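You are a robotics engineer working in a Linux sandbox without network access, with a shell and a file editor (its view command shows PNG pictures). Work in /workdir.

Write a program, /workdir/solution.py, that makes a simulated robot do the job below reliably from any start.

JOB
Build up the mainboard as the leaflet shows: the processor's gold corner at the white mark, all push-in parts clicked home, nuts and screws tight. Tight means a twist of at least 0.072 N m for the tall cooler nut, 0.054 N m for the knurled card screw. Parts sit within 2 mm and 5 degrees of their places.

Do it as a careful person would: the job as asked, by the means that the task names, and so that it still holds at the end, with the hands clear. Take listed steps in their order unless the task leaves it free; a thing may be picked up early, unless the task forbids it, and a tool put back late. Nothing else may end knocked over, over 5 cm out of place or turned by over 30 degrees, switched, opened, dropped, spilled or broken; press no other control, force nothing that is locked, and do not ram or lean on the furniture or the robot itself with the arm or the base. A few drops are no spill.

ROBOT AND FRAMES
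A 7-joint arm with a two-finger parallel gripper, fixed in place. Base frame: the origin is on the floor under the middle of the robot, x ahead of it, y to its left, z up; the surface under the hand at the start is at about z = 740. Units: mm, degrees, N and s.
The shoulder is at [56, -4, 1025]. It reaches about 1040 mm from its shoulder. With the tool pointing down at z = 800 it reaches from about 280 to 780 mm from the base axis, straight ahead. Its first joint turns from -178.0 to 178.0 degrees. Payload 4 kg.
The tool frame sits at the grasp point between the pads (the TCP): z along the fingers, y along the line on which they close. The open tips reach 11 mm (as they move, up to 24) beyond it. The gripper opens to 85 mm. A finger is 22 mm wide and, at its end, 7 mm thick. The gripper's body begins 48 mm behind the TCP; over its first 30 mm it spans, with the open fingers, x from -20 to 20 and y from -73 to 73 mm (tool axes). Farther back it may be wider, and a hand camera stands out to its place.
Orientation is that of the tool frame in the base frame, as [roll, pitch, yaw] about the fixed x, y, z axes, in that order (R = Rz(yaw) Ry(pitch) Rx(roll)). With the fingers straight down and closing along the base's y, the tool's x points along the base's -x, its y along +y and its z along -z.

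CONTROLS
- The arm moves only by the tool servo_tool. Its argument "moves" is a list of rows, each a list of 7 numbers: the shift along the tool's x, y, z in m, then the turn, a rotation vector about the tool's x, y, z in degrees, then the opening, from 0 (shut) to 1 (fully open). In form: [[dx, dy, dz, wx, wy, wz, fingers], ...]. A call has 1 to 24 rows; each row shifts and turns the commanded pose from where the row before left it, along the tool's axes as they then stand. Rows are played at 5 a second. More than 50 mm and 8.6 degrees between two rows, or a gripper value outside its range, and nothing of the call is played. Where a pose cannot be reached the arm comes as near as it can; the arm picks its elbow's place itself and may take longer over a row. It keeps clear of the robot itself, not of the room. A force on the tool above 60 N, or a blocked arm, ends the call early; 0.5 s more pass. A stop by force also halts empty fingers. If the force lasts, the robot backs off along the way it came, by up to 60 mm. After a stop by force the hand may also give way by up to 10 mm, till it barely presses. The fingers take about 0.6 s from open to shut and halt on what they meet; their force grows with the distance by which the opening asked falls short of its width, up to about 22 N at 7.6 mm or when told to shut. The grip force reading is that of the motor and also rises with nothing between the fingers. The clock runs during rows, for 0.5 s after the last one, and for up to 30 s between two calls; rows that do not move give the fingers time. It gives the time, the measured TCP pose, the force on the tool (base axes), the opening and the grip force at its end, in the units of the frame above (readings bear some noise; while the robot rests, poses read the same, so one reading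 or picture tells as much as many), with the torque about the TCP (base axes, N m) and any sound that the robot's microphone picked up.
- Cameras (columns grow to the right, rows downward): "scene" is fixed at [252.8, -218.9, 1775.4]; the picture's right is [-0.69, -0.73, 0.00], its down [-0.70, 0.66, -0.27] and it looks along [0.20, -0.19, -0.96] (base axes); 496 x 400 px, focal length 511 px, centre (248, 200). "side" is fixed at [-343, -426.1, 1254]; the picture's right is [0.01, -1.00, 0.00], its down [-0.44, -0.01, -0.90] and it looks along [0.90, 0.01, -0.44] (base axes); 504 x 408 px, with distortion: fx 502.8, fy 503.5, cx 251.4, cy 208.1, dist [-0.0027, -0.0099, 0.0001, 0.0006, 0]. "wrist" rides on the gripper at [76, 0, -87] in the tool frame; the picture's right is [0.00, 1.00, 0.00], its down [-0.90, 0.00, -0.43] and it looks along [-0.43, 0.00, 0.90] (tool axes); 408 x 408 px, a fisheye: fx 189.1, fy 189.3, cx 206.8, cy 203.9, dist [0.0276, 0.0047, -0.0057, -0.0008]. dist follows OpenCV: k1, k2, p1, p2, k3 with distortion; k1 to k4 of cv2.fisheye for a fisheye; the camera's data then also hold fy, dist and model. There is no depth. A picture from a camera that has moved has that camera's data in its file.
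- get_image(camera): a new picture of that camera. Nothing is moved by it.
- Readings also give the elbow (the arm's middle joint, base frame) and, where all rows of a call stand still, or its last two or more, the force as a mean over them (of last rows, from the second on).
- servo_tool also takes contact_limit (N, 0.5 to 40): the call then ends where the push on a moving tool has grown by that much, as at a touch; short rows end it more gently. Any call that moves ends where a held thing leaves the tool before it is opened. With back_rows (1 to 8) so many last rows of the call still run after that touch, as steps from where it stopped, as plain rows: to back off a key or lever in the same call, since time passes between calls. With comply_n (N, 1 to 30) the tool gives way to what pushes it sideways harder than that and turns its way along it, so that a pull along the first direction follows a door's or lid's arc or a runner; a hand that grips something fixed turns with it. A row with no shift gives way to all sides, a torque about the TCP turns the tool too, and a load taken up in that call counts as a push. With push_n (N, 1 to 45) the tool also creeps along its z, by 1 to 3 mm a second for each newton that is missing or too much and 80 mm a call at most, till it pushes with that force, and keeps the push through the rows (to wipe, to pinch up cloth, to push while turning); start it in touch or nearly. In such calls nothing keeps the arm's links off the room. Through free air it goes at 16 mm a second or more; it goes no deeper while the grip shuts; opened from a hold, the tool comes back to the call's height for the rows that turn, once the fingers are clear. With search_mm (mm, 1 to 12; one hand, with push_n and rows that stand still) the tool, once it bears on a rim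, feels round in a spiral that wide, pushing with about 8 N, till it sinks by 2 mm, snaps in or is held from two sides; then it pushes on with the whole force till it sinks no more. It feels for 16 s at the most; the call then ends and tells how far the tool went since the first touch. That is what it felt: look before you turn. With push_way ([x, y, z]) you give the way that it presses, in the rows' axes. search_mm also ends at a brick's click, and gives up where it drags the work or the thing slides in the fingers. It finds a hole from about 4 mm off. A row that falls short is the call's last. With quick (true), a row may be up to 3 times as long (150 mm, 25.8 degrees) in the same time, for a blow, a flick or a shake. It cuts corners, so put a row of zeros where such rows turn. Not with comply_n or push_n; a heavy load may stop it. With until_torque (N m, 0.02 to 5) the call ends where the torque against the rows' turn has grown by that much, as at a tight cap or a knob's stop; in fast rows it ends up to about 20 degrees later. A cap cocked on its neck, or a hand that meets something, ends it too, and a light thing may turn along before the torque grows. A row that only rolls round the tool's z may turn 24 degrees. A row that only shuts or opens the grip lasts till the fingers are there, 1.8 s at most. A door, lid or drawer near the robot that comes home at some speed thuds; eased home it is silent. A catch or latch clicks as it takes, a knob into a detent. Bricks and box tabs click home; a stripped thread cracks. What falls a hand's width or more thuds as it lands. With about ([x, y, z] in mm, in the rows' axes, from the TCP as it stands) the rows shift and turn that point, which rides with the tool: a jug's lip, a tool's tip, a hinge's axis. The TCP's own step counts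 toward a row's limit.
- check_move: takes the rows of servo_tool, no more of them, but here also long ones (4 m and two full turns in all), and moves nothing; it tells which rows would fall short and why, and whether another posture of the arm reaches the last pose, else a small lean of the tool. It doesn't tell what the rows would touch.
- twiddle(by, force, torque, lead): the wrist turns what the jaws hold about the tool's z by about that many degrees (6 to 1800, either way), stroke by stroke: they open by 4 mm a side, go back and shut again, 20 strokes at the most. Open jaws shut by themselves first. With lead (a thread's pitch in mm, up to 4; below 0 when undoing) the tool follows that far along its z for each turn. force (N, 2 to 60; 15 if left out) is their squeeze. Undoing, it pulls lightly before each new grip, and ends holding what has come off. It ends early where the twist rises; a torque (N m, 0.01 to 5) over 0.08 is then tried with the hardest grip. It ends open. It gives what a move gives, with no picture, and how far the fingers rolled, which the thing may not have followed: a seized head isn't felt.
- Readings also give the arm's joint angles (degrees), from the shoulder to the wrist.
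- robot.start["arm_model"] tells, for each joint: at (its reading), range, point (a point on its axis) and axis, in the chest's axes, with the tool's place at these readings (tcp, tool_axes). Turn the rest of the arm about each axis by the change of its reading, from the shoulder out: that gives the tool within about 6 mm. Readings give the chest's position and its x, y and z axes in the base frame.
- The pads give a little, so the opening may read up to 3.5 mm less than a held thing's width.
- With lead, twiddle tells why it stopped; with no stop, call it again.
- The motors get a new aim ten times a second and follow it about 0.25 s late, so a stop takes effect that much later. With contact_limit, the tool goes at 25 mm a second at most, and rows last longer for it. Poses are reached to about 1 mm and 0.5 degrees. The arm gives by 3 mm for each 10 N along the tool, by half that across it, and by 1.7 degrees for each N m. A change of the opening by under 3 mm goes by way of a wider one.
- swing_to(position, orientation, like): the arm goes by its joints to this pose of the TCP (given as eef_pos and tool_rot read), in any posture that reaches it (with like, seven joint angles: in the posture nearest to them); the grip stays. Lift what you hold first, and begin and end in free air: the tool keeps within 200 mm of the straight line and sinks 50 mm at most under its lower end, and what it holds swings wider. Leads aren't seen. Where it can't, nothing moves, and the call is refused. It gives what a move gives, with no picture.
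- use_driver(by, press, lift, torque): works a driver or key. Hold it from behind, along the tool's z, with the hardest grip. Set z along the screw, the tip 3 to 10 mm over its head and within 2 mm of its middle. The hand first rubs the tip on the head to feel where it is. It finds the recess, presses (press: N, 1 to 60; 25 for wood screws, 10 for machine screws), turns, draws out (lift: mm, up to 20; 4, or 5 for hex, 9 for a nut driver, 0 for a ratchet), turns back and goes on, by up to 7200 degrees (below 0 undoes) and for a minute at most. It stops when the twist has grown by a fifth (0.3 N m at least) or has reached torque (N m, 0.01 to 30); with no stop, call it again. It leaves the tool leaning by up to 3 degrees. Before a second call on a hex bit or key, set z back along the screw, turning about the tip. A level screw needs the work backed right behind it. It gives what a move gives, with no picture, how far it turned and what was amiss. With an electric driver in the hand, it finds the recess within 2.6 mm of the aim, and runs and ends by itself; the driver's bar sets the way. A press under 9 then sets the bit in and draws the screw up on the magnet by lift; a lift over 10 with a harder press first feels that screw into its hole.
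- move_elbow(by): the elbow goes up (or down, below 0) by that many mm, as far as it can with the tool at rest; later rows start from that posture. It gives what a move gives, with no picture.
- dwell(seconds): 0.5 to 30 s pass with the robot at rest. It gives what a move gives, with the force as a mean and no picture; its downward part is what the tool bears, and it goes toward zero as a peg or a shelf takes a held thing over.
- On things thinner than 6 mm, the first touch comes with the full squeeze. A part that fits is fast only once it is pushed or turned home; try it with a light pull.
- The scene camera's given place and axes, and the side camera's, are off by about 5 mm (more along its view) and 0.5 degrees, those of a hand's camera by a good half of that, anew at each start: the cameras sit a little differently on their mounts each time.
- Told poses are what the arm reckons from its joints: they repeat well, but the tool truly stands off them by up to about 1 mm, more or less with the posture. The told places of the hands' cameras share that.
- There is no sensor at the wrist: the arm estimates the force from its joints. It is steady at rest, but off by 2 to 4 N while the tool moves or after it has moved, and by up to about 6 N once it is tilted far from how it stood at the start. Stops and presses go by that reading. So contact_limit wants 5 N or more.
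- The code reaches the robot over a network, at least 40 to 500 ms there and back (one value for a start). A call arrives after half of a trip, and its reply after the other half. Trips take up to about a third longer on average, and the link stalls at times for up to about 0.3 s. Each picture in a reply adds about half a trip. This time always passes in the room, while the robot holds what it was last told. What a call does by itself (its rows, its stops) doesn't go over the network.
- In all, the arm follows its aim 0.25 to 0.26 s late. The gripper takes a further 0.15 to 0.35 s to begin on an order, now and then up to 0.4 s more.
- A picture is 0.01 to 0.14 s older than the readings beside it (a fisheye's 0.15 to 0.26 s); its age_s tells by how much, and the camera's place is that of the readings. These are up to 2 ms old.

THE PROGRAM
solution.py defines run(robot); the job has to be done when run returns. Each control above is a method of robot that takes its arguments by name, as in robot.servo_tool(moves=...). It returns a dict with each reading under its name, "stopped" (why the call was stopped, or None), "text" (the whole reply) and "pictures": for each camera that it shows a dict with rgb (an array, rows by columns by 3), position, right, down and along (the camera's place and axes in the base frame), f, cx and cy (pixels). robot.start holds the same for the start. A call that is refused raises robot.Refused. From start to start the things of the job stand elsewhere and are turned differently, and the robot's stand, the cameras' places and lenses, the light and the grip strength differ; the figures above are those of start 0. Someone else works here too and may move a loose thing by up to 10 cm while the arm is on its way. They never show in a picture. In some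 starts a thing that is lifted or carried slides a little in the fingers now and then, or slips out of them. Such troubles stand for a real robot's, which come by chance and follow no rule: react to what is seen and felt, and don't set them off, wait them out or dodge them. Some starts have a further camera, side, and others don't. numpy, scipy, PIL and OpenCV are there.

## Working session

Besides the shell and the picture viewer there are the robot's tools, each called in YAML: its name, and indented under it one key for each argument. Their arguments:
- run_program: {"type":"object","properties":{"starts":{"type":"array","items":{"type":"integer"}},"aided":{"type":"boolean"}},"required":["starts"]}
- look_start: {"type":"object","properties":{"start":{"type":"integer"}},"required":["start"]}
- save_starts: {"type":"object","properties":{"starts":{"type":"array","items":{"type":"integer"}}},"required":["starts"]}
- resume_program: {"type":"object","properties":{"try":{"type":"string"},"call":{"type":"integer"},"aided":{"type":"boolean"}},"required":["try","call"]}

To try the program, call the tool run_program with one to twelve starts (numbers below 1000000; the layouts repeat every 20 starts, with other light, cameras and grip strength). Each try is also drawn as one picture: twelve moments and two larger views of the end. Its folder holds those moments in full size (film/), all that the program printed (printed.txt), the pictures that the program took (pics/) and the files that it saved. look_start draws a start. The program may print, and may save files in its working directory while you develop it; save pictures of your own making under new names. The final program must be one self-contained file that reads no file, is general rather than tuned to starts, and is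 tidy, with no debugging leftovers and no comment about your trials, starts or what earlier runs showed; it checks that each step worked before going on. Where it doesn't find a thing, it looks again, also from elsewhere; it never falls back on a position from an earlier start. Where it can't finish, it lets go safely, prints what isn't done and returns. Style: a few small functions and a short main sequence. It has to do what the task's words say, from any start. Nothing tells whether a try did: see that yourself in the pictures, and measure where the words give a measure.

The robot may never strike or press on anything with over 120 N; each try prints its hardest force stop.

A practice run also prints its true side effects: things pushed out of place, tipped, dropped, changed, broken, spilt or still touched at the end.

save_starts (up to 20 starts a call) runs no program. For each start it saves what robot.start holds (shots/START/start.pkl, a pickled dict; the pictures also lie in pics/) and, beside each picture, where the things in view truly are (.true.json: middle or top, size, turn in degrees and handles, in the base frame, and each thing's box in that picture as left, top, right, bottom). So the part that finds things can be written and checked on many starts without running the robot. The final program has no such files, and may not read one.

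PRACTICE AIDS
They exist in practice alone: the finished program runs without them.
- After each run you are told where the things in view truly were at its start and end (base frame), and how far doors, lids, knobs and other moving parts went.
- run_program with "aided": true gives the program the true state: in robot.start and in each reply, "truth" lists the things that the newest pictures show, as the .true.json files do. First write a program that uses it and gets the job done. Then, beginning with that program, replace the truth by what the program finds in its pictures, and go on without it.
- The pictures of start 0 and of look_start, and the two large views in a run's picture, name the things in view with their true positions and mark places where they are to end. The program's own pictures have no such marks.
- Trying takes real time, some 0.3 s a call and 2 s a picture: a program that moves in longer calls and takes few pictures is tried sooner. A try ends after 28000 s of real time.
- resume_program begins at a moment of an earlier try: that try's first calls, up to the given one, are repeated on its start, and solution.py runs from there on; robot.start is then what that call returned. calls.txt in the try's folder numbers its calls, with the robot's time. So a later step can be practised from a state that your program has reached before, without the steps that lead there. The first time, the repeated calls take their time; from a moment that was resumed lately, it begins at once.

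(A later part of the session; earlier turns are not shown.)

```bash
cd /workdir; cat src/a_geometry.py src/b_shapes.py
```

```text
"""Builds up the mainboard in the leaflet's order.

Every thing is described by a few boxes and rods. These shapes are found in the hand camera's pictures by colour,
fitted to the edges there, and used again to choose grasps that touch nothing else. Lengths are in mm, angles in
degrees, and a pose is a 4 x 4 matrix in the base frame.
"""
import itertools
import re
from dataclasses import dataclass, field
from functools import lru_cache

import cv2
import numpy as np
from scipy.optimize import linear_sum_assignment
from scipy.spatial.transform import Rotation

X, Y, Z = np.eye(3)
inv, norm = np.linalg.inv, np.linalg.norm
rng = np.random.default_rng(1)


class Trouble(Exception):
    """A step did not work out."""


# ---------------------------------------------------------------- geometry

def pose(at=(0, 0, 0), turn=(0, 0, 0)):
    """A pose from a place and a rotation vector."""
    result = np.eye(4)
    result[:3, :3] = cv2.Rodrigues(np.radians(np.asarray(turn, float)))[0]
    result[:3, 3] = at
    return result


def spin(axis, angle):
    return pose(turn=np.asarray(axis) * angle)


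def turn_of(frame):
    return Rotation.from_matrix(frame[:3, :3]).as_rotvec(degrees=True)


def yaw_of(frame):
    return np.degrees(np.arctan2(frame[1, 0], frame[0, 0]))


def carry(frame, points):
    return np.asarray(points) @ frame[:3, :3].T + frame[:3, 3]


def nudged(frame, shift, turn):
    """The pose shifted, and turned about its own origin, in base axes."""
    result = pose(turn=turn) @ frame
    result[:3, 3] = frame[:3, 3] + shift
    return result


def between(start, end, count):
    """Poses along the straight way from one to the other."""
    turn = turn_of(end @ inv(start))
    return [nudged(start, (end - start)[:3, 3] * share, turn * share) for share in np.linspace(0, 1, count)]


def unit(vectors):
    return vectors / (norm(vectors, axis=-1, keepdims=True) + 1e-12)


def box(paint, x0, x1, y0, y1, z0, z1):
    return paint, False, (min(x0, x1), min(y0, y1), z0), (max(x0, x1), max(y0, y1), z1)


def slab(paint, x, y, length, width, z0, z1):
    return box(paint, x - length / 2, x + length / 2, y - width / 2, y + width / 2, z0, z1)


def rod(paint, x, y, diameter, z0, z1):
    return paint, True, *slab(paint, x, y, diameter, diameter, z0, z1)[2:]


class Shape:
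    """Boxes and upright rods, each with its paint."""

    def __init__(self, *solids, step=1.5):
        paints, rods, low, high = zip(*solids)
        self.paint = np.array([list(PAINTS).index(name) for name in paints])
        self.rod, self.low, self.high, self.step = np.array(rods), np.array(low, float), np.array(high, float), step
        self.middle, self.half = (self.low + self.high) / 2, (self.high - self.low) / 2
        self.centre = (self.low.min(0) + self.high.max(0)) / 2
        self.radius = norm(self.high.max(0) - self.centre)
        angles = np.linspace(0, 2 * np.pi, 12, endpoint=False)
        ring = [(np.cos(a), np.sin(a), z) for a in angles for z in (-1, 1)]
        cube = list(itertools.product((-1, 1), repeat=3))
        self.corners = [m + h * (ring if r else cube) for m, h, r in zip(self.middle, self.half, self.rod)]
        self.hull = np.vstack(self.corners)
        self.marks = self.centre + self.radius / 2 * np.vstack([Z, -Z] if self.rod.all() else [X, Y, Z, -Z])

    def depth(self, points):
        """How deep each point lies in each solid; below zero it is outside."""
        offset = points[:, None] - self.middle
        gap = self.half - abs(offset)
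        radial = self.half[:, 0] - np.hypot(offset[..., 0], offset[..., 1])
        return np.minimum(gap[..., 2], np.where(self.rod, radial, gap[..., :2].min(-1)))

    def cast(self, eye, rays):
        """For each ray from the eye, the distance to the first solid and that solid's number."""
        rays = np.where(abs(rays) < 1e-7, 1e-7, rays).astype(np.float32)
        near, far = [], []
        for k in range(3):
            a, b = (np.outer(1 / rays[:, k], (side[:, k] - eye[k]).astype(np.float32)) for side in (self.low, self.high))
            near.append(np.minimum(a, b))
            far.append(np.maximum(a, b))
        enter, leave = np.maximum(near[0], near[1]), np.minimum(far[0], far[1])
        if self.rod.any():
            offset, flat = self.middle[self.rod, :2] - eye[:2], (rays[:, :2] ** 2).sum(1)[:, None]
            along = rays[:, :2] @ offset.T / flat
            chord = along ** 2 - ((offset ** 2).sum(1) - self.half[self.rod, 0] ** 2) / flat
            chord = np.sign(chord) * np.sqrt(abs(chord))
            enter[:, self.rod], leave[:, self.rod] = along - chord, along + chord
        enter, leave = np.maximum(enter, near[2]), np.minimum(leave, far[2])
        enter[(enter > leave) | (enter < 0)] = np.inf
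        return enter.min(1), enter.argmin(1)

    def spaced(self, half):
        count = max(1, round(2 * half / self.step))
        return ((np.arange(count) + 0.5) / count * 2 - 1) * half

    @lru_cache
    def rims(self):
        """Rows of point, tangent and solid's number along all edges that are not buried."""
        rows = []
        for n, (middle, half) in enumerate(zip(self.middle, self.half)):
            if self.rod[n]:
                for a, z in itertools.product(self.spaced(np.pi * half[0]) / half[0], (-1, 1)):
                    rows.append([*(middle + half * (np.cos(a), np.sin(a), z)), -np.sin(a), np.cos(a), 0, n])
                continue
            for k, a, b in itertools.product(range(3), (-1, 1), (-1, 1)):
                corner, tangent = middle + half * np.roll((0, a, b), k), np.eye(3)[k]
                rows += [[*(corner + s * tangent), *tangent, n] for s in self.spaced(half[k]) if half[k] > 0.7]
        rows = np.array(rows)
        return rows[self.depth(rows[:, :3]).max(1) < 0.01]

    def edges(self, eye):
        """The rims, and the rods' outlines as seen from the eye."""
        rows = [self.rims()]
        for n in np.flatnonzero(self.rod & (self.half[:, 2] > 0.7)):
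            offset, radius = eye - self.middle[n], self.half[n, 0]
            opening = np.arccos(min(1, radius / (norm(offset[:2]) + 1e-9)))
            for a in np.arctan2(offset[1], offset[0]) + np.array([-opening, opening]):
                rows.append([[*(self.middle[n] + (radius * np.cos(a), radius * np.sin(a), z)), *Z, n]
                             for z in self.spaced(self.half[n, 2])])
        return np.vstack(rows)

    @lru_cache
    def skin(self):
        """Points spread evenly over the open surface, their normals, their paints and the surface's area."""
        faces = self.half.prod(1, keepdims=True) / self.half * 8
        face = rng.choice(faces.size, 3000, p=faces.ravel() / faces.sum())
        solid, axis = face // 3, np.eye(3)[face % 3]
        normal = axis * rng.choice((-1, 1), (len(face), 1))
        spot = rng.uniform(-1, 1, normal.shape) * (1 - axis) + normal
        mantle = self.rod[solid] & (axis[:, 2] == 0)
        spot[mantle, :2] = normal[mantle, :2] = unit(spot[mantle, :2])
        points = self.middle[solid] + spot * self.half[solid]
        bare = self.depth(points + 0.02 * normal).max(1) < 0
        bare &= ~self.rod[solid] | (norm(spot[:, :2], axis=1) < 1.001)
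        return points[bare], normal[bare], self.paint[solid][bare], faces.sum() * bare.mean()


@dataclass(eq=False)
class Thing:
    """A shape somewhere; its pose is None while its place is not known.

    The state of a part is 'home' (untouched on the tray or rack), 'loose', 'lost' (it may have fallen) or 'seated'."""
    name: str
    shape: Shape
    pose: np.ndarray = None
    kind: object = None
    state: str = ''

    def centre(self):
        return carry(self.pose, self.shape.centre)

    def at(self, frame):
        return Thing(self.name, self.shape, frame, self.kind)


class Obstacles:
    """The solids of some things, rods taken for boxes."""

    def __init__(self, things):
        self.middle = np.vstack([carry(thing.pose, thing.shape.middle) for thing in things])
        self.half = np.vstack([thing.shape.half for thing in things])
        self.owner = np.repeat(things, [len(thing.shape.half) for thing in things])
        self.axes = np.vstack([np.tile(thing.pose[:3, :3].T, (len(thing.shape.half), 1, 1)) for thing in things])

    def gaps(self, thing, way=np.zeros(3), enough=25.0):
        """How far a thing stays from each solid while it moves along `way`; below zero they overlap."""
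        turn, sweep, half = self.axes @ thing.pose[:3, :3], self.axes @ way / 2, thing.shape.half
        offset = self.axes @ (carry(thing.pose, thing.shape.middle) + way / 2 - self.middle[:, None]).transpose(0, 2, 1)
        apart = (abs(offset) - (self.half + abs(sweep))[..., None] - abs(turn) @ half.T).max(1)
        n, m = np.nonzero(apart < enough)
        sides = np.concatenate([turn.transpose(0, 2, 1), sweep[:, None]], 1)[n]
        crossed = [np.cross(sides, axis) for axis in np.eye(3)] + [np.cross(sides[:, :3], sides[:, 3:])]
        axes = unit(np.concatenate([sides, *crossed], 1))
        spans = abs(axes) @ self.half[n, :, None] + abs(axes @ turn[n]) @ half[m, :, None] + abs(axes @ sweep[n, :, None])
        beyond = np.where(norm(axes, axis=2) > 0.99, (abs(axes @ offset[n, :, m, None]) - spans)[..., 0], -np.inf)
        apart[n, m] = np.maximum(apart[n, m], beyond.max(1))
        return np.minimum(apart.min(1), enough)

    def room(self, thing, way=np.zeros(3), enough=25.0):
        return self.gaps(thing, way, enough).min()


def cast(things, eye, rays):
    """For each ray the distance to what it meets first, and that solid's paint (-1 for nothing)."""
    distance, paint = np.full(len(rays), np.inf), np.full(len(rays), -1)
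    for thing in things:
        offset = thing.centre() - eye
        near = np.flatnonzero(offset @ offset - np.maximum(rays @ offset, 0) ** 2 < thing.shape.radius ** 2)
        if len(near):
            reach, solid = thing.shape.cast(carry(inv(thing.pose), eye), rays[near] @ thing.pose[:3, :3])
            first = reach < distance[near]
            distance[near[first]], paint[near[first]] = reach[first], thing.shape.paint[solid[first]]
    return distance, paint


# ---------------------------------------------------------------- what the things look like

# Each paint under white light: in shadow, as it mostly looks, at its brightest, and its scatter.
PAINTS = {
    'any': ((0, 0, 0), (110, 105, 95), (330, 330, 330), 30),
    'print': ((0, 0, 0), (110, 108, 108), (300, 300, 300), 6),
    'wood': ((90, 71, 50), (140, 113, 81), (190, 156, 114), 4),
    'white': ((60, 58, 52), (180, 180, 177), (270, 270, 270), 4),
    'metal': ((55, 55, 53), (170, 172, 178), (290, 290, 295), 5),
    'chrome': ((25, 28, 22), (85, 72, 55), (170, 170, 175), 11),
    'fins': ((35, 28, 22), (96, 95, 95), (200, 208, 220), 5),
    'black': ((0, 0, 0), (37, 36, 36), (85, 85, 88), 4),
    'gloss': ((8, 5, 2), (48, 42, 37), (100, 97, 95), 6),
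    'board': ((8, 16, 11), (53, 80, 63), (85, 120, 97), 5),
    'green': ((18, 40, 24), (49, 98, 66), (82, 140, 102), 5),
    'blue': ((4, 12, 35), (42, 62, 112), (95, 125, 195), 7),
    'red': ((60, 10, 8), (140, 51, 50), (190, 90, 88), 6),
    'gold': ((80, 60, 15), (172, 137, 55), (245, 250, 185), 11),
    'brass': ((45, 22, 0), (98, 71, 24), (200, 168, 95), 7),
    'cream': ((45, 43, 32), (118, 114, 96), (195, 195, 180), 6),
}
PCB = 10.6
SOCKET, STUDS, SCREW_HOLES = (52, 28), ((-4, 28), (108, 28)), ((-115.5, 138), (-54.7, 138))


def corners(paint, x, y, length, width, arms, wall, z0, z1):
    """Four angle pieces round a seat."""
    solids = []
    for a, b in itertools.product((-1, 1), repeat=2):
        u, v = x + a * length / 2, y + b * width / 2
        solids += [box(paint, u, u + a * wall, v + b * wall, v - b * arms[1], z0, z1),
                   box(paint, u, u - a * arms[0], v, v + b * wall, z0, z1)]
    return solids


def slot(paint, x, y, length, width, gap, z0, z1):
    """Two walls with a gap that runs along the longer side."""
    if length > width:
        return [box(paint, x - length / 2, x + length / 2, y + s * gap / 2, y + s * width / 2, z0, z1) for s in (-1, 1)]
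    return [box(paint, x + s * gap / 2, x + s * length / 2, y - width / 2, y + width / 2, z0, z1) for s in (-1, 1)]


FLOOR = Shape(slab('print', 0, 0, 6000, 6000, -10, 0), step=1000)
LEAFLET = Shape(box('print', -210, 210, 0, 2, 0, 300), box('print', -214, 214, 2, 130, -4, 300), step=6)
BOARD = Shape(
    slab('board', 0, 0, 244, 244, 9, PCB), slab('print', 0, 0, 234, 234, 3, 9),
    box('metal', -137.2, 137.2, -133.5, 149.2, 0, 3),
    box('print', -133, -126, 131, 145, 3, 77), box('print', -41, -34, 131, 145, 3, 77),
    box('metal', -133, -34, 129.5, 147, 77, 83.5), *[rod('black', x, y, 4, 83.5, 83.6) for x, y in SCREW_HOLES],
    box('print', -5.5, 8, 104, 123.5, PCB, 37), box('blue', 14.5, 44, 104, 123.5, PCB, 22.5),
    box('print', 51, 65, 104, 123.5, PCB, 24.5), box('print', 70.5, 92.5, 104, 123.5, PCB, 38.5),
    box('print', 100, 114, 104, 123.5, PCB, 44),
    slab('black', -108.6, 67.5, 7.5, 26, PCB, 21.6), slab('black', -47.8, 37.5, 7.5, 90, PCB, 21.6),
    slab('white', -88.4, 37.4, 8.5, 85, PCB, 21.6), slab('white', -68.1, 37.4, 8.5, 85, PCB, 21.6),
    slab('black', -92, -21, 16, 14, PCB, 12), slab('black', -76, -62, 26.5, 26.5, PCB, 12.6),
    *corners('white', -76, -62, 35.6, 35.6, (7, 7), 2.6, PCB, 17),
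    slab('black', *SOCKET, 38, 38, PCB, 15), slab('gold', *SOCKET, 32.5, 32.5, 15, 15.2),
    *corners('black', *SOCKET, 38.2, 38.2, (8, 8), 3, PCB, 18),
    box('print', 19.5, 36, -5, 11.5, PCB, PCB + 0.05),
    slab('black', 52, 80, 68, 12, PCB, 12.6), *corners('white', 52, 80, 70.6, 14.6, (11, 7.3), 2.6, PCB, 16),
    *[rod('gold', x, y, 9.4, PCB, 22) for x, y in STUDS], *[rod('metal', x, y, 4, 22, 34) for x, y in STUDS],
    *[slab('black', 45, y, 140, 7.4, PCB, 17) for y in (-32, -52, -72)],
    *[slab('blue', 45, y, 128, 7.4, PCB, 18.5) for y in (-42, -62, -82)],
    *[slab('white', x, y, 6, 7.4, PCB, 25) for y in (-42, -62, -82) for x in (-22, 112)],
    rod('black', -98, -104, 15, PCB, 15), rod('metal', -98, -104, 6, 15, 15.2),
    slab('black', -109.5, -104, 2.5, 16, PCB, 18), slab('black', -86.5, -104, 2.5, 16, PCB, 18),
    rod('white', -48, -104, 17.7, PCB, 17.5), slab('cream', 66, -111, 52, 9, PCB, 25),
    slab('red', -8, -112, 14, 5, PCB, 18), slab('red', 12, -112, 14, 5, PCB, 18),
    *[rod('any', x, y, 6, PCB, 17.7) for x, y in [(16 + 13 * n, 64) for n in range(7)] + [
        (-14, 70), (-14, 58), (-20, -8), (-30, -20), (112, -6), (-114, -34), (-114, -46)]],
    step=3)
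TRAY = Shape(slab('white', 0, 0, 160, 135, 0, 13.5), slab('white', 45, 37.5, 26, 26, 13.5, 21), rod('white', -35, 45, 12, 13.5, 21),
             *[rod('black', x, 3.5, 4, 13.5, 13.6) for x in (-55, -10)],
             *[rod('black', x, -40.5, 10.5, 13.5, 13.6) for x in (-55, -10)], step=3)
RACK = Shape(slab('white', 0, 0, 160, 96, 0, 8),
             *[slab('white', x, y, 29, 10, 8, 15) for x in (-55, 55) for y in (-32, 0, 32)], step=3)
POSTS = ((-20, 59.7), (-20, -13), (30, 59.7), (30, -73))
STAND = Shape(slab('white', 0, 0, 104, 184, 0, 8), *[slab('white', x, y, 12.2, 8, 8, 20) for x, y in POSTS],
              *[slab('white', x + s * 3.6, y, 5, 8, 20, 31.5) for x, y in POSTS for s in (-1, 1)], step=2)

PROCESSOR = Shape(slab('green', 0, 0, 37.5, 37.5, 0, 1.6), slab('metal', 0, 0, 30, 30, 1.6, 4.8),
                  slab('gold', -11.7, -11.7, 5.5, 5.5, 4.8, 4.9))
CELL = Shape(rod('metal', 0, 0, 20, 0, 3.2), step=1)
BEEPER = Shape(rod('gloss', 0, 0, 12, 0, 14.5), rod('metal', 0, 0, 2.5, 14.5, 14.7), step=1)
REGULATOR_SINK = Shape(slab('blue', 0, 0, 70, 14, 0, 22))
CHIPSET_SINK = Shape(slab('brass', 0, 0, 35, 35, 0, 16.5))
MEMORY = Shape(slab('green', 0, 0, 133, 1.4, 3, 30), slab('gold', 0, 0, 133, 1.4, 0, 3),
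               *[slab('black', x, 0, 11, 3.6, 11, 24) for x in np.linspace(-54.6, 54.6, 8)],
               box('white', 22, 58, -2, -1.8, 13, 23))
PROCESSOR_SINK = Shape(slab('fins', 0, 0, 76, 52, 0, 30), slab('metal', 0, 0, 132, 15.4, 3, 4.8),
                       *[rod('black', x, 0, 5, 4.8, 4.9) for x in (-56, 56)],
                       *corners('black', 0, 0, 50.8, 50.8, (9, 9), 2.1, 30, 34))
NUT = Shape(rod('metal', 0, 0, 15.7, 37.8, 37.9), rod('chrome', 0, 0, 15.7, 26, 37.8), rod('chrome', 0, 0, 10, 0, 26), step=1)
FAN = Shape(slab('black', 0, 0, 49.4, 49.4, 0, 14), rod('white', 0, 0, 15.2, 14, 14.1),
            *[rod('metal', x, y, 6, 14, 15) for x in (-20, 20) for y in (-20, 20)])
SCREW = Shape(rod('gloss', 0, 0, 12.8, 10, 22), rod('gloss', 0, 0, 8.3, 7, 10), rod('gloss', 0, 0, 3.3, 0, 7), step=1)
BRACKET = (box('chrome', 0, 1, -3, 15, 9.5, 73.5), box('metal', 1, 19.3, -3, 15, 72.5, 73.5),
           rod('wood', 11, 6, 5.8, 73.5, 73.55))
NETWORK_CARD = Shape(box('green', -87.5, 0, -0.8, 0.8, 10, 64.5), box('gold', -69, -49, -0.8, 0.8, 0, 5.2),
                     box('green', -69, -49, -0.8, 0.8, 5.2, 10), *BRACKET, box('metal', -20, 0, 0.8, 13, 29.3, 45.4),
                     box('black', -44, -34, 0.8, 6.5, 28, 47.5), box('black', -66, -50, 0.8, 2, 28, 44.7), step=2)
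GRAPHICS_CARD = Shape(box('red', -147.5, 0, -0.8, 0.8, 10, 64.5), box('gold', -131.5, -46.5, -0.8, 0.8, 0, 5.2),
                      box('red', -131.5, -46.5, -0.8, 0.8, 5.2, 10), *BRACKET,
                      box('black', -147.3, -81.7, 0.8, 12, 14, 63), box('blue', -14, 0, 0.8, 11.5, 24.7, 54), step=2)


PADS = Shape(*[box('black', -10.8, 10.8, s * 42.6, s * 49.7, -26.4, 10.8) for s in (-1, 1)], step=1)


def tip(width):
    """How far the finger tips reach beyond the TCP at an opening."""
    return np.sqrt(57.5 ** 2 - (width / 2 - 5.7) ** 2) - 33


@lru_cache
def hand(width):
    """The gripper at an opening, with its camera and the wrist."""
    end, half = tip(width), width / 2
    solids = [box('black', -38, 38, -42, 42, -138, -78), box('black', -20, 20, -42, 42, -78, -64),
              box('black', 55, 100, -22, 22, -135, -88),
              box('white', -48, 100, -48, 48, -185, -135), box('white', -52, 52, -52, 52, -350, -185)]
    for s in (-1, 1):
        solids += [box('black', -11, 11, s * half, s * (half + 7.5), end - 37.5, end),
                   box('black', -8, 8, s * (half + 7.5), s * (half + 14), end - 38, end - 9),
                   box('black', -14, 14, s * (half + 1), s * (half + 32), end - 58, end - 38),
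                   box('black', -20, 20, s * (half / 2 + 2), s * (half + 14), -64, end - 52),
                   box('black', -14, 14, s * half, s * (63 + half / 4), -96, end - 58)]
    return Shape(*solids)
```

```bash
cd /workdir; cat src/b_with_kinds.py src/c_vision.py
```

```text
# ---------------------------------------------------------------- how the things are held, and where they go

@dataclass(eq=False)
class Grasp:
    """The tool's pose in the part's frame, the width between the pads, and how much less it is liked than the best."""
    tool: np.ndarray
    width: float
    cost: float


def pinches(top, width, bites, yaws=(0,), tilts=(0, 12, 24, 36, 48), side=(0, 0, 0), cost=0, shifts=(0,), centring=1):
    """Grasps whose pads reach `bites` deep past the point `top` or beside it, from above or from a side."""
    grasps = []
    for yaw, tilt, camera, bite, shift in itertools.product(yaws, {*tilts, *np.negative(tilts)}, (0, 180), bites, shifts):
        angle = np.radians(tilt)
        tips = pose((centring * 11 * np.cos(angle) * np.clip(tilt / 45, -1, 1), 0, bite - 11 * abs(np.sin(angle))), tilt * Y)
        tool = pose(top, side) @ spin(Z, yaw) @ pose(shift * X, 180 * Y) @ tips @ pose(-tip(width) * Z, camera * Z)
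        grasps.append(Grasp(tool, width, cost + abs(tilt) / 20 + bites.index(bite) * 0.7 + abs(shift) / 12))
    return grasps


def across(x, y0, y1, z0, z1, bites, cost=0, shifts=(0,), rolls=(0,)):
    """Grasps of a lying card by two edges or by something on it, from either face and also aslant."""
    grasps = []
    for (y, side), roll in itertools.product(((y1, -90), (y0, 90)), {*rolls, *np.negative(rolls)}):
        span, rise = (z1 - z0) * np.cos(np.radians(roll)), (z1 - z0) * abs(np.sin(np.radians(roll)))
        top = carry(pose((x, y, (z0 + z1) / 2), (side + roll) * X), -rise / 2 * Z)
        grasps += pinches(top, span, bites, (0,), (0, 20, 40, 60), (side + roll) * X, cost + abs(roll) / 3, shifts)
    return grasps


def lying(z, width):
    """Grasps of a lying rod that move it as it lies."""
    return pinches((0, width / 2, z), width, (width - 1.5, width - 3.5), (90,), (0, 15, 30), ON_FACE, 1)


def any_side(shape):
    """Grasps of a block whichever side is up; those over an edge serve to tip it onto the next side."""
    grasps = []
    for turn in CUBE_TURNS:
        frame, (length, width, height) = pose(shape.middle[0]) @ turn, abs(turn[:3, :3].T @ shape.half[0]) * 2
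        bite = min(min(length, height) * 1.41 - 12.5, 14)
        if width < 78 and bite > 0:
            grasps.append(Grasp(frame @ pose((length / 2, 0, height / 2), 225 * Y) @ pose((bite - tip(width)) * Z), width, 4))
        if width < 78 and turn[2, 2] < 0.5:
            grasps += [Grasp(frame @ grasp.tool, width, grasp.cost + 3)
                       for grasp in pinches((0, 0, height / 2), width, (np.clip(height - 4, 3, 12),), tilts=(0, 20))]
    return grasps


@dataclass
class Kind:
    """What is known about one kind of thing.

    seats: its places on the board, as x, y, z, yaw. repeat: the turn after which it looks the same. depth: how far it
    goes into its seat. stances: how it may lie, the usual way first. homes: its places on the tray or rack.
    click: the push that latches it. middle: the x at which a finger presses on it. twist: the torque that makes it tight."""
    name: str
    shape: Shape
    grasps: list = ()
    seats: list = ()
    repeat: float = 360
    depth: float = 0
    stances: tuple = ((0, 0, 0),)
    homes: tuple = ('', ())
    click: float = 0
    middle: float = 0
    twist: float = 0


CUBE_TURNS = [pose(turn=turn) for turn in Rotation.create_group('O').as_rotvec(degrees=True)]
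ROUND, QUARTERS = tuple(np.arange(0, 180, 22.5)), (0, 90)
UPRIGHT, ON_BACK, ON_FACE, ON_HEAD, ON_END = (0, 0, 0), (90, 0, 0), (-90, 0, 0), (180, 0, 0), (0, -90, 0)
SLANTS, STEEP = (0, 12, 24), (0, 15, 30, 45, 60)
BRACKET_GRASPS = across(6, -3, 15, 9.5, 73.5, (14, 8), 4) + pinches((10, 6, 73.5), 18, (6,), cost=8)
FURNITURE = [Kind('tray', TRAY), Kind('stand', STAND), Kind('rack', RACK, repeat=180)]
PARTS = [
    Kind('processor', PROCESSOR,
         pinches((0, 0, 4.8), 30, (2.8,), QUARTERS, (0,)) + pinches((0, 0, 1.6), 37.5, (1.3,), QUARTERS, (0,), cost=3),
         [(*SOCKET, 16.2, 0)], 360, 2, homes=('tray', [(45, 37.5, 21)])),
    Kind('beeper', BEEPER,
         pinches((0, 0, 14.5), 12, (7, 5), ROUND) + pinches((0, 0, 14.5), 12, (14,), (90,), (45,), centring=-0.28) + lying(7, 12),
         [(-48, -104, 12.6, 0)], 22.5, 5, (UPRIGHT, ON_BACK), click=10),
    Kind('coin cell', CELL, pinches((0, 0, 3.2), 20, (3.8, 2.7), ROUND, (0,)),
         [(-98, -104, 15.2, 0)], 22.5, 3, homes=('tray', [(-35, 45, 21)]), click=10),
    Kind('regulator sink', REGULATOR_SINK, pinches((0, 0, 22), 14, (13, 9), shifts=(0, -18, 18)) + any_side(REGULATOR_SINK),
         [(52, 80, 12.8, 0)], 180, 3.5, click=12),
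    Kind('chipset sink', CHIPSET_SINK,
         pinches((0, 0, 16.5), 35, (11, 7), QUARTERS, (0, 12, 24, 36, 48, 60), shifts=(0, -12, 12)) + any_side(CHIPSET_SINK),
         [(-76, -62, 13.2, 0)], 180, 4, (UPRIGHT, ON_BACK, ON_END), click=12),
    Kind('memory card', MEMORY, pinches((0, 0, 30), 3.6, (14, 11), shifts=(0, -31, 31)) + across(0, -0.7, 0.7, 0, 30, (2.2,), 3),
         [(45, y, 12, 0) for y in (-42, -62, -82)], 360, 13, (ON_BACK, ON_FACE, UPRIGHT),
         ('rack', [(0, y, 8) for y in (-32, 0, 32)]), click=24),
    Kind('processor sink', PROCESSOR_SINK, pinches((0, 0, 30), 52, (18, 12)) + any_side(PROCESSOR_SINK),
         [(*SOCKET, 21.2, 0)], 180, 10, (UPRIGHT, ON_BACK, ON_FACE)),
    Kind('nut', NUT,
         pinches((0, 0, 37.9), 15.7, (8.5, 6), ROUND) + pinches((0, 0, 37.9), 15.7, (18,), (90,), (45,), centring=-0.1) + lying(31, 15.7)
         + pinches((0, 0, 0), 10, (10,), ROUND, (0, 45), ON_HEAD, 1),
         [(x, y, 26, 0) for x, y in STUDS], 22.5, 8, (UPRIGHT, ON_BACK), ('tray', [(x, -40.5, 4) for x in (-55, -10)]), twist=0.072),
    Kind('fan', FAN, pinches((0, 0, 14), 49.4, (9, 6), QUARTERS) + any_side(FAN),
         [(*SOCKET, 51.2, 0)], 90, 4, (UPRIGHT, ON_BACK, ON_FACE, ON_END, (0, 90, 0)), click=12),
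    Kind('network card', NETWORK_CARD,
         pinches((-55, 0, 64.5), 1.6, (12, 8), tilts=STEEP, shifts=(0, -20, 15, 30)) + BRACKET_GRASPS
         + pinches((-87.5, 0, 45), 1.6, (12,), side=ON_END, cost=4) + across(-34, -0.8, 0.8, 10, 64.5, (6, 2.8), 0, (0, 20, -48), SLANTS)
         + across(-59, -0.8, 0.8, 0, 64.5, (6, 3), 1, rolls=SLANTS) + across(-13, 0.8, 13, 29.3, 45.4, (10,), 1),
         [(-108.6, 126.5, 11.5, 90)], 360, 10, ((90, -2.3, 0), (-88.6, -16, 0), UPRIGHT), click=24, middle=-59),
    Kind('graphics card', GRAPHICS_CARD,
         pinches((-68, 0, 64.5), 1.6, (12, 8), tilts=STEEP, shifts=(0, 23, 43)) + BRACKET_GRASPS
         + pinches((-95, 5.6, 63), 12.8, (14, 8), tilts=STEEP, cost=0.5, shifts=(0, -20, -40))
         + across(-75, -0.8, 0.8, 0, 64.5, (6, 3), 0, (0, 18, -22, -45), SLANTS)
         + across(-33, -0.8, 0.8, 10, 64.5, (6, 3), 3, (0, 18, -110), SLANTS) + across(-95, 0.8, 12, 14, 63, (9,), 0, (0, -20, -40)),
         [(-47.8, 126.5, 11.5, 90)], 360, 10, ((90, -1.3, 0), (-90, -1.8, 0), UPRIGHT), click=24, middle=-89),
    Kind('screw', SCREW,
         pinches((0, 0, 22), 12.8, (10, 7), ROUND) + pinches((0, 0, 22), 12.8, (17.5,), (90,), (45,), centring=-0.24) + lying(16, 12.8)
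         + pinches((0, 0, 22), 12.8, (10,), ROUND, (3,), cost=2)
         + pinches((0, 0, 10), 12.8, (11,), ROUND, (45,), ON_HEAD, centring=0.3) + pinches((0, 0, 10), 12.8, (9,), ROUND, (0,), ON_HEAD),
         [(x, y, 78, 0) for x, y in SCREW_HOLES], 22.5, 7, (UPRIGHT, ON_BACK, ON_HEAD),
         ('tray', [(x, 3.5, 6.5) for x in (-55, -10)]), twist=0.054)]
PART = {kind.name: kind for kind in PARTS}


# ---------------------------------------------------------------- pictures

@lru_cache
def paint_odds():
    """For each colour code and paint, the log odds that this paint shows that colour, against just anything."""
    colours, table = np.indices((64, 64, 64), np.float32).reshape(3, -1).T * 4 + 2, []
    for dark, usual, bright, scatter in PAINTS.values():
        offset, density = colours - np.float32(usual), 0
        for way in np.float32([dark, bright]) - np.float32(usual):
            along = np.maximum(offset @ way / (way @ way), 0)
            aside = ((offset - along[:, None] * way) ** 2).sum(1) / scatter ** 2
            density = np.maximum(density, 1 / (1 + 1.5 * along ** 2) ** 3 / (1 + aside / 4) ** 3 * (along > 0))
        table.append((density + 1e-12) / density.sum())
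    table[0] = (2 * table[0] + table[1] + np.mean(table, axis=0)) / 4
    table[1] = np.max(table[3:], axis=0)
    return np.log(0.1 + 0.9 * np.array(table).T / table[0][:, None]).astype(np.float32)


def colour_code(colours):
    return (colours.clip(0, 255).astype(np.int32) // 4) @ np.int32([4096, 64, 1])


def sample(image, pixels):
    pixels = pixels.astype(np.float32)
    return cv2.remap(image, pixels[..., 0], pixels[..., 1], cv2.INTER_CUBIC, borderMode=cv2.BORDER_REPLICATE)


class Lens:
    """The hand camera's fisheye lens, and the part of its picture that the gripper's body leaves free."""

    def __init__(self, picture):
        self.dist, self.size = picture['dist'], picture['rgb'].shape[1]
        self.focal, self.middle = np.float32([picture['f'], picture['fy']]), np.float32([picture['cx'], picture['cy']])
        pixels = np.indices(picture['rgb'].shape[:2])[::-1].reshape(2, -1).T
        self.free = self.shows(pixels)
        flat = (pixels[self.free] - self.middle) / self.focal
        angle = norm(flat, axis=1) / self.bend(norm(flat, axis=1) / self.bend(norm(flat, axis=1)))
        self.rays = np.c_[unit(flat) * np.sin(angle)[:, None], np.cos(angle)]

    def bend(self, angle):
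        k, square = self.dist, np.minimum(angle * angle, 1.7)
        return 1 + square * (k[0] + square * (k[1] + square * (k[2] + square * k[3])))

    def pixels(self, local):
        across = np.sqrt(local[..., 0] ** 2 + local[..., 1] ** 2) + 1e-6
        angle = np.arctan2(across, local[..., 2])
        return local[..., :2] * (angle * self.bend(angle) / across)[..., None] * self.focal + self.middle

    def shows(self, pixels):
        inside = ((pixels > 3) & (pixels < (self.size - 4, 0.76 * self.size))).all(-1)
        return inside & (norm(pixels - self.middle, axis=-1) < 0.5 * self.size)

    def index(self, pixels):
        pixels = (pixels + 0.5).astype(np.int32).clip(0, self.size - 1)
        return pixels[..., 1] * self.size + pixels[..., 0]


class View:
    """A picture of the hand camera, with the camera's pose and the hand as it then stood."""

    def __init__(self, picture, hand, lens, mount, gain):
        self.rgb, self.hand, self.lens, self.told = picture['rgb'], hand, lens, pose(picture['position'])
        left, _, right = np.linalg.svd(np.array([picture['right'], picture['down'], picture['along']]).T)
        self.told[:3, :3] = left @ right
        self.correct(mount, gain)

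    def correct(self, mount, gain):
        """Applies what is known about the camera's true place and about the light."""
        self.pose = self.told @ mount
        self.eye, self.layers, self.image = self.pose[:3, 3], {}, self.rgb * np.float32(gain)
        self.image[self.rgb.min(2) > 235] = 240
        self.code = colour_code(self.image).ravel()

    def project(self, points):
        return self.lens.pixels((points - self.eye) @ self.pose[:3, :3])

    def layer(self, thing):
        """The pixels that a thing covers, with their distances and paints."""
        key = thing.shape, thing.pose.tobytes()
        if key not in self.layers:
            distance, paint = cast([thing], self.eye, self.lens.rays @ self.pose[:3, :3].T)
            met = paint >= 0
            self.layers[key] = np.flatnonzero(self.lens.free)[met], np.float32(distance[met]), np.int8(paint[met])
        return self.layers[key]

    def render(self, things):
        """For each pixel the distance and the paint that these things would give."""
        depth, paint = self.lens.free * np.float32(1e4), np.zeros(len(self.code), int)
        depth[self.layer(self.hand)[0]] = 0
        for thing in things:
            where, distance, paints = self.layer(thing)
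            first = distance < depth[where]
            depth[where[first]], paint[where[first]] = distance[first], paints[first]
        return depth, paint

    def evidence(self, paints, things):
        """For each pixel the distance to these things, and how much better each paint would account for its colour.

        Blurred rims count neither way."""
        depth, paint = self.render(things)
        square, near = paint.reshape(self.rgb.shape[:2]).astype(np.uint8), np.ones((3, 3), np.uint8)
        rim = (cv2.dilate(square, near) != cv2.erode(square, near)).ravel()
        odds = paint_odds()[self.code[:, None], paints] - paint_odds()[self.code, paint][:, None]
        odds[rim] = np.minimum(odds[rim], 0) + 0.2 * np.maximum(odds[rim], 0)
        beside = cv2.dilate(odds.reshape(*square.shape, -1), near).reshape(odds.shape)
        return depth, np.maximum(odds, np.clip(beside - 2, -1.5, 0))


def white_balance(views, things):
    """The gains that give the table its usual colour."""
    wood = np.vstack([view.rgb.reshape(-1, 3)[view.render(things)[1] == list(PAINTS).index('wood')] for view in views])
    return PAINTS['wood'][1] / np.median(wood, axis=0)


# ---------------------------------------------------------------- finding shapes by colour

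class Finder:
    """Rates poses of a shape by how much better the views are explained with it than without."""

    def __init__(self, shape, views, others):
        self.shape, self.paints = shape, np.unique(shape.paint)
        self.views = [(view, *view.evidence(self.paints, others)) for view in views]

    def rate(self, poses, count=600):
        """For each pose the gain in log odds times the area that shows it, and the area that it covers."""
        points, normals, paints, area = self.shape.skin()
        points, normals, paints = np.float32(points[:count]), np.float32(normals[:count]), self.paints.searchsorted(paints[:count])
        gain, cover, sight = np.zeros(len(poses)), np.zeros(len(poses)), np.full(len(poses), 400.0 ** -2)
        for view, depth, odds in self.views:
            local = np.float32(inv(view.pose) @ poses)
            centres = local[:, :3, :3] @ self.shape.centre + local[:, :3, 3]
            near = view.lens.shows(view.lens.pixels(centres)) | (norm(centres, axis=1) < 3 * self.shape.radius)
            turns, shifts = local[near, :3, :3], local[near, None, :3, 3]
            spots = points @ turns.transpose(0, 2, 1) + shifts
            facing = -(shifts @ turns)[:, 0] @ normals.T - (points * normals).sum(1)
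            distance, where = np.sqrt(np.einsum('ijk,ijk->ij', spots, spots)), view.lens.index(view.lens.pixels(spots))
            weight = np.maximum(facing, 0) / distance ** 3 * (distance < depth[where] + 4) * area / len(points)
            gain[near] += (weight * odds[where, paints]).sum(1)
            cover[near] += weight.sum(1)
            sight[near] += (depth[where] > 0).mean(1) / (centres[near] ** 2).sum(1)
        return gain / sight, cover / sight

    def guesses(self, spots, stances, rise=0, count=4000):
        """Poses in any of the stances and any yaw, mostly at spots where the shape's first paint is unexplained."""
        votes, seen = np.zeros(len(spots)), np.zeros(len(spots))
        for view, depth, odds in self.views:
            where = view.lens.index(view.project(spots))
            shown = norm(spots - view.eye, axis=1) < depth[where] + 10
            votes += shown * odds[where, self.paints.searchsorted(self.shape.paint[0])]
            seen += shown
        chance = np.maximum(votes / (seen + 0.5), 0) ** 3 + 1e-6
        poses = np.array(stances)[rng.integers(len(stances), size=count)]
        poses[:, :3, :3] = Rotation.from_euler('z', rng.uniform(0, 2 * np.pi, (count, 1))).as_matrix() @ poses[:, :3, :3]
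        anchors = self.shape.middle[0] + self.shape.half[0] * rng.uniform(-0.8, 0.8, (count, 3))
        places = spots[rng.choice(len(spots), count, p=chance / chance.sum())] - np.einsum('nij,nj->ni', poses[:, :3, :3], anchors)
        poses[:, :2, 3] = places[:, :2]
        poses[:, 2, 3] += (places - poses[:, :3, 3])[:, 2].clip(0, rise)
        return poses

    def distinct(self, poses, gains, count, apart):
        """The best poses, leaving out those whose marks lie close to a better one's."""
        marks = (poses[:, :3, :3] @ apart.T + poses[:, :3, 3:]).reshape(len(poses), -1)
        left, kept = np.argsort(-gains), []
        while len(left) and len(kept) < count:
            kept.append(left[0])
            left = left[abs(marks[left] - marks[left[0]]).max(1) > 3 + self.shape.radius / 6]
        return poses[kept]

    def climb(self, poses, freedom, rounds=10, keep=4):
        """Keeps the best of many poses and improves each by ever smaller random moves; the best come first."""
        shape = self.shape
        poses = self.distinct(poses, self.rate(poses, 100)[0], 48, shape.marks)
        for n, scale in enumerate(np.geomspace(1, 0.1, rounds)):
            moves = rng.normal(size=(len(poses), 24, 6)) * freedom * scale * (rng.random((len(poses), 24, 6)) < 0.6)
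            moves[:, 0] = 0
            tried, centres = np.repeat(poses[:, None], 24, 1), (poses[:, :3, :3] @ shape.centre + poses[:, :3, 3])[:, None]
            turns = Rotation.from_rotvec(moves[..., 3:].reshape(-1, 3), degrees=True).as_matrix().reshape(-1, 24, 3, 3)
            tried[..., :3, :3] = turns @ tried[..., :3, :3]
            tried[..., :3, 3] = centres + moves[..., :3] - tried[..., :3, :3] @ shape.centre
            gains = self.rate(tried.reshape(-1, 4, 4), 150 + 60 * n)[0].reshape(-1, 24)
            best = tried[np.arange(len(poses)), gains.argmax(1)]
            poses = self.distinct(best, gains.max(1), max(keep, int(0.7 * len(poses))), shape.marks)
        return poses[:keep]


# ---------------------------------------------------------------- fitting shapes to edges

@dataclass
class Edges:
    """Points on a thing's edges in one view, with the edges that the picture shows across each of them."""
    points: np.ndarray
    solid: np.ndarray
    slope: np.ndarray
    offsets: np.ndarray
    strength: np.ndarray

    def match(self, moved, blur):
        """What is left to the likeliest edge after a move in pixels, and how much that counts."""
        left = self.offsets - moved[:, None]
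        weight = self.strength / (1 + (left / blur) ** 2) ** 2
        best = np.arange(len(left)), weight.argmax(1)
        return left[best], weight[best]

    def slopes(self, about):
        """Pixels across the edge for each mm of shift and each degree of turn about a point."""
        return np.c_[self.slope, np.radians(np.cross(self.points - about, self.slope))]


def find_edges(view, thing, others, reach):
    """Searches the picture across the thing's visible edges, up to `reach` pixels either way."""
    rows = thing.shape.edges(carry(inv(thing.pose), view.eye))
    points, solid = carry(thing.pose, rows[:, :3]), rows[:, 6].astype(int)
    rays, scene = unit(points - view.eye), [thing, *others]
    sideways, distance = np.cross(rays, rows[:, 3:6] @ thing.pose[:3, :3].T), norm(points - view.eye, axis=1)
    seen = view.lens.shows(view.project(points)) & (norm(sideways, axis=1) > 0.25)
    seen[seen] = cast(scene, view.eye, rays[seen])[0] > distance[seen] - 0.4
    points, solid, rays, sideways, distance = (a[seen] for a in (points, solid, rays, unit(sideways), distance))
    (near, before), (far, after) = (cast(scene, view.eye, unit(rays + s * sideways / view.lens.focal[0])) for s in (-0.8, 0.8))
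    seen = (before != after) | (abs(np.minimum(near, 1e4) - np.minimum(far, 1e4)) > 0.04 * distance)
    points, solid, rays, sideways, paints = (a[seen] for a in (points, solid, rays, sideways, np.c_[before, after].clip(0)))
    pixels = view.project(points)
    motion = np.stack([view.project(points + 0.01 * axis) - pixels for axis in np.eye(3)], 2) / 0.01
    along = unit(np.einsum('nij,nj->ni', motion, np.cross(sideways, rays)))
    across = along[:, ::-1] * (1, -1)
    across *= np.sign(np.einsum('ni,nij,nj->n', across, motion, sideways))[:, None]
    steps = np.arange(-reach - 1.5, reach + 1.6, 0.5)
    lines = pixels[:, None] + steps[:, None] * across[:, None]
    colours = np.zeros((*lines.shape[:2], 3), np.float32)
    if len(lines):
        colours = sum(sample(view.image, lines + s * along[:, None]) for s in (-1, 0, 1)) / 3
    rise = norm(colours[:, 3:-1] - colours[:, 1:-3], axis=2)
    left, top, right = rise[:, :-2], rise[:, 1:-1], rise[:, 2:]
    offsets = steps[3:-3] + 0.25 * (left - right) / np.minimum(left - 2 * top + right, -1e-6)
    fits = [0.3 + 0.7 / (1 + 0.6 * np.exp(-paint_odds()[colour_code(side), paint[:, None]]))
            for side, paint in zip((colours[:, :-6], colours[:, 6:]), paints.T)]
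    strength = ((top >= left) & (top > right)) * top ** 2 / (top ** 2 + 10 ** 2) * fits[0] * fits[1]
    return Edges(points, solid, np.einsum('ni,nij->nj', across, motion), offsets, strength)


def solve(edges, slopes, stiffness, drift, reach):
    """The change of some unknowns that best brings the edges onto those of the picture, against a spring."""
    change, every = np.zeros(len(drift)), np.vstack(slopes)
    for blur in np.geomspace(max(reach * 0.7, 0.7), 0.7, 10):
        left, weight = (np.concatenate(a) for a in zip(*(e.match(s @ change, blur) for e, s in zip(edges, slopes))))
        weighted = every.T * weight / blur ** 2
        change += np.linalg.solve(weighted @ every + stiffness, weighted @ left - stiffness @ (drift + change))
    return change, weight


def agreement(thing, views, others):
    """How well the thing's edges, as it lies, match those in the views: from 0 to 1."""
    weights = np.concatenate([find_edges(view, thing, [*others, view.hand], 1.5).match(np.zeros(1), 0.7)[1] for view in views])
    return weights.sum() / (len(weights) + 5)


def fit(thing, views, others, slack, reaches=(5, 2.5, 1.5), axes=np.eye(3)):
    """Moves the thing onto its edges in the views and tells how well they agree, from 0 to 1.

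    `slack` is how far it is expected to be off: along and about the given axes."""
    both = np.kron(np.eye(2), axes)
    stiffness, drift = both @ np.diag(1 / np.square(slack)) @ both.T, np.zeros(6)
    for reach in reaches:
        edges, centre = [find_edges(view, thing, [*others, view.hand], reach) for view in views], thing.centre()
        if sum(len(e.points) for e in edges) < 10:
            return 0.0
        change, weight = solve(edges, [e.slopes(centre) for e in edges], stiffness, drift, reach)
        thing.pose = pose(centre + change[:3], change[3:]) @ pose(-centre) @ thing.pose
        drift += change
    return weight.mean()
```

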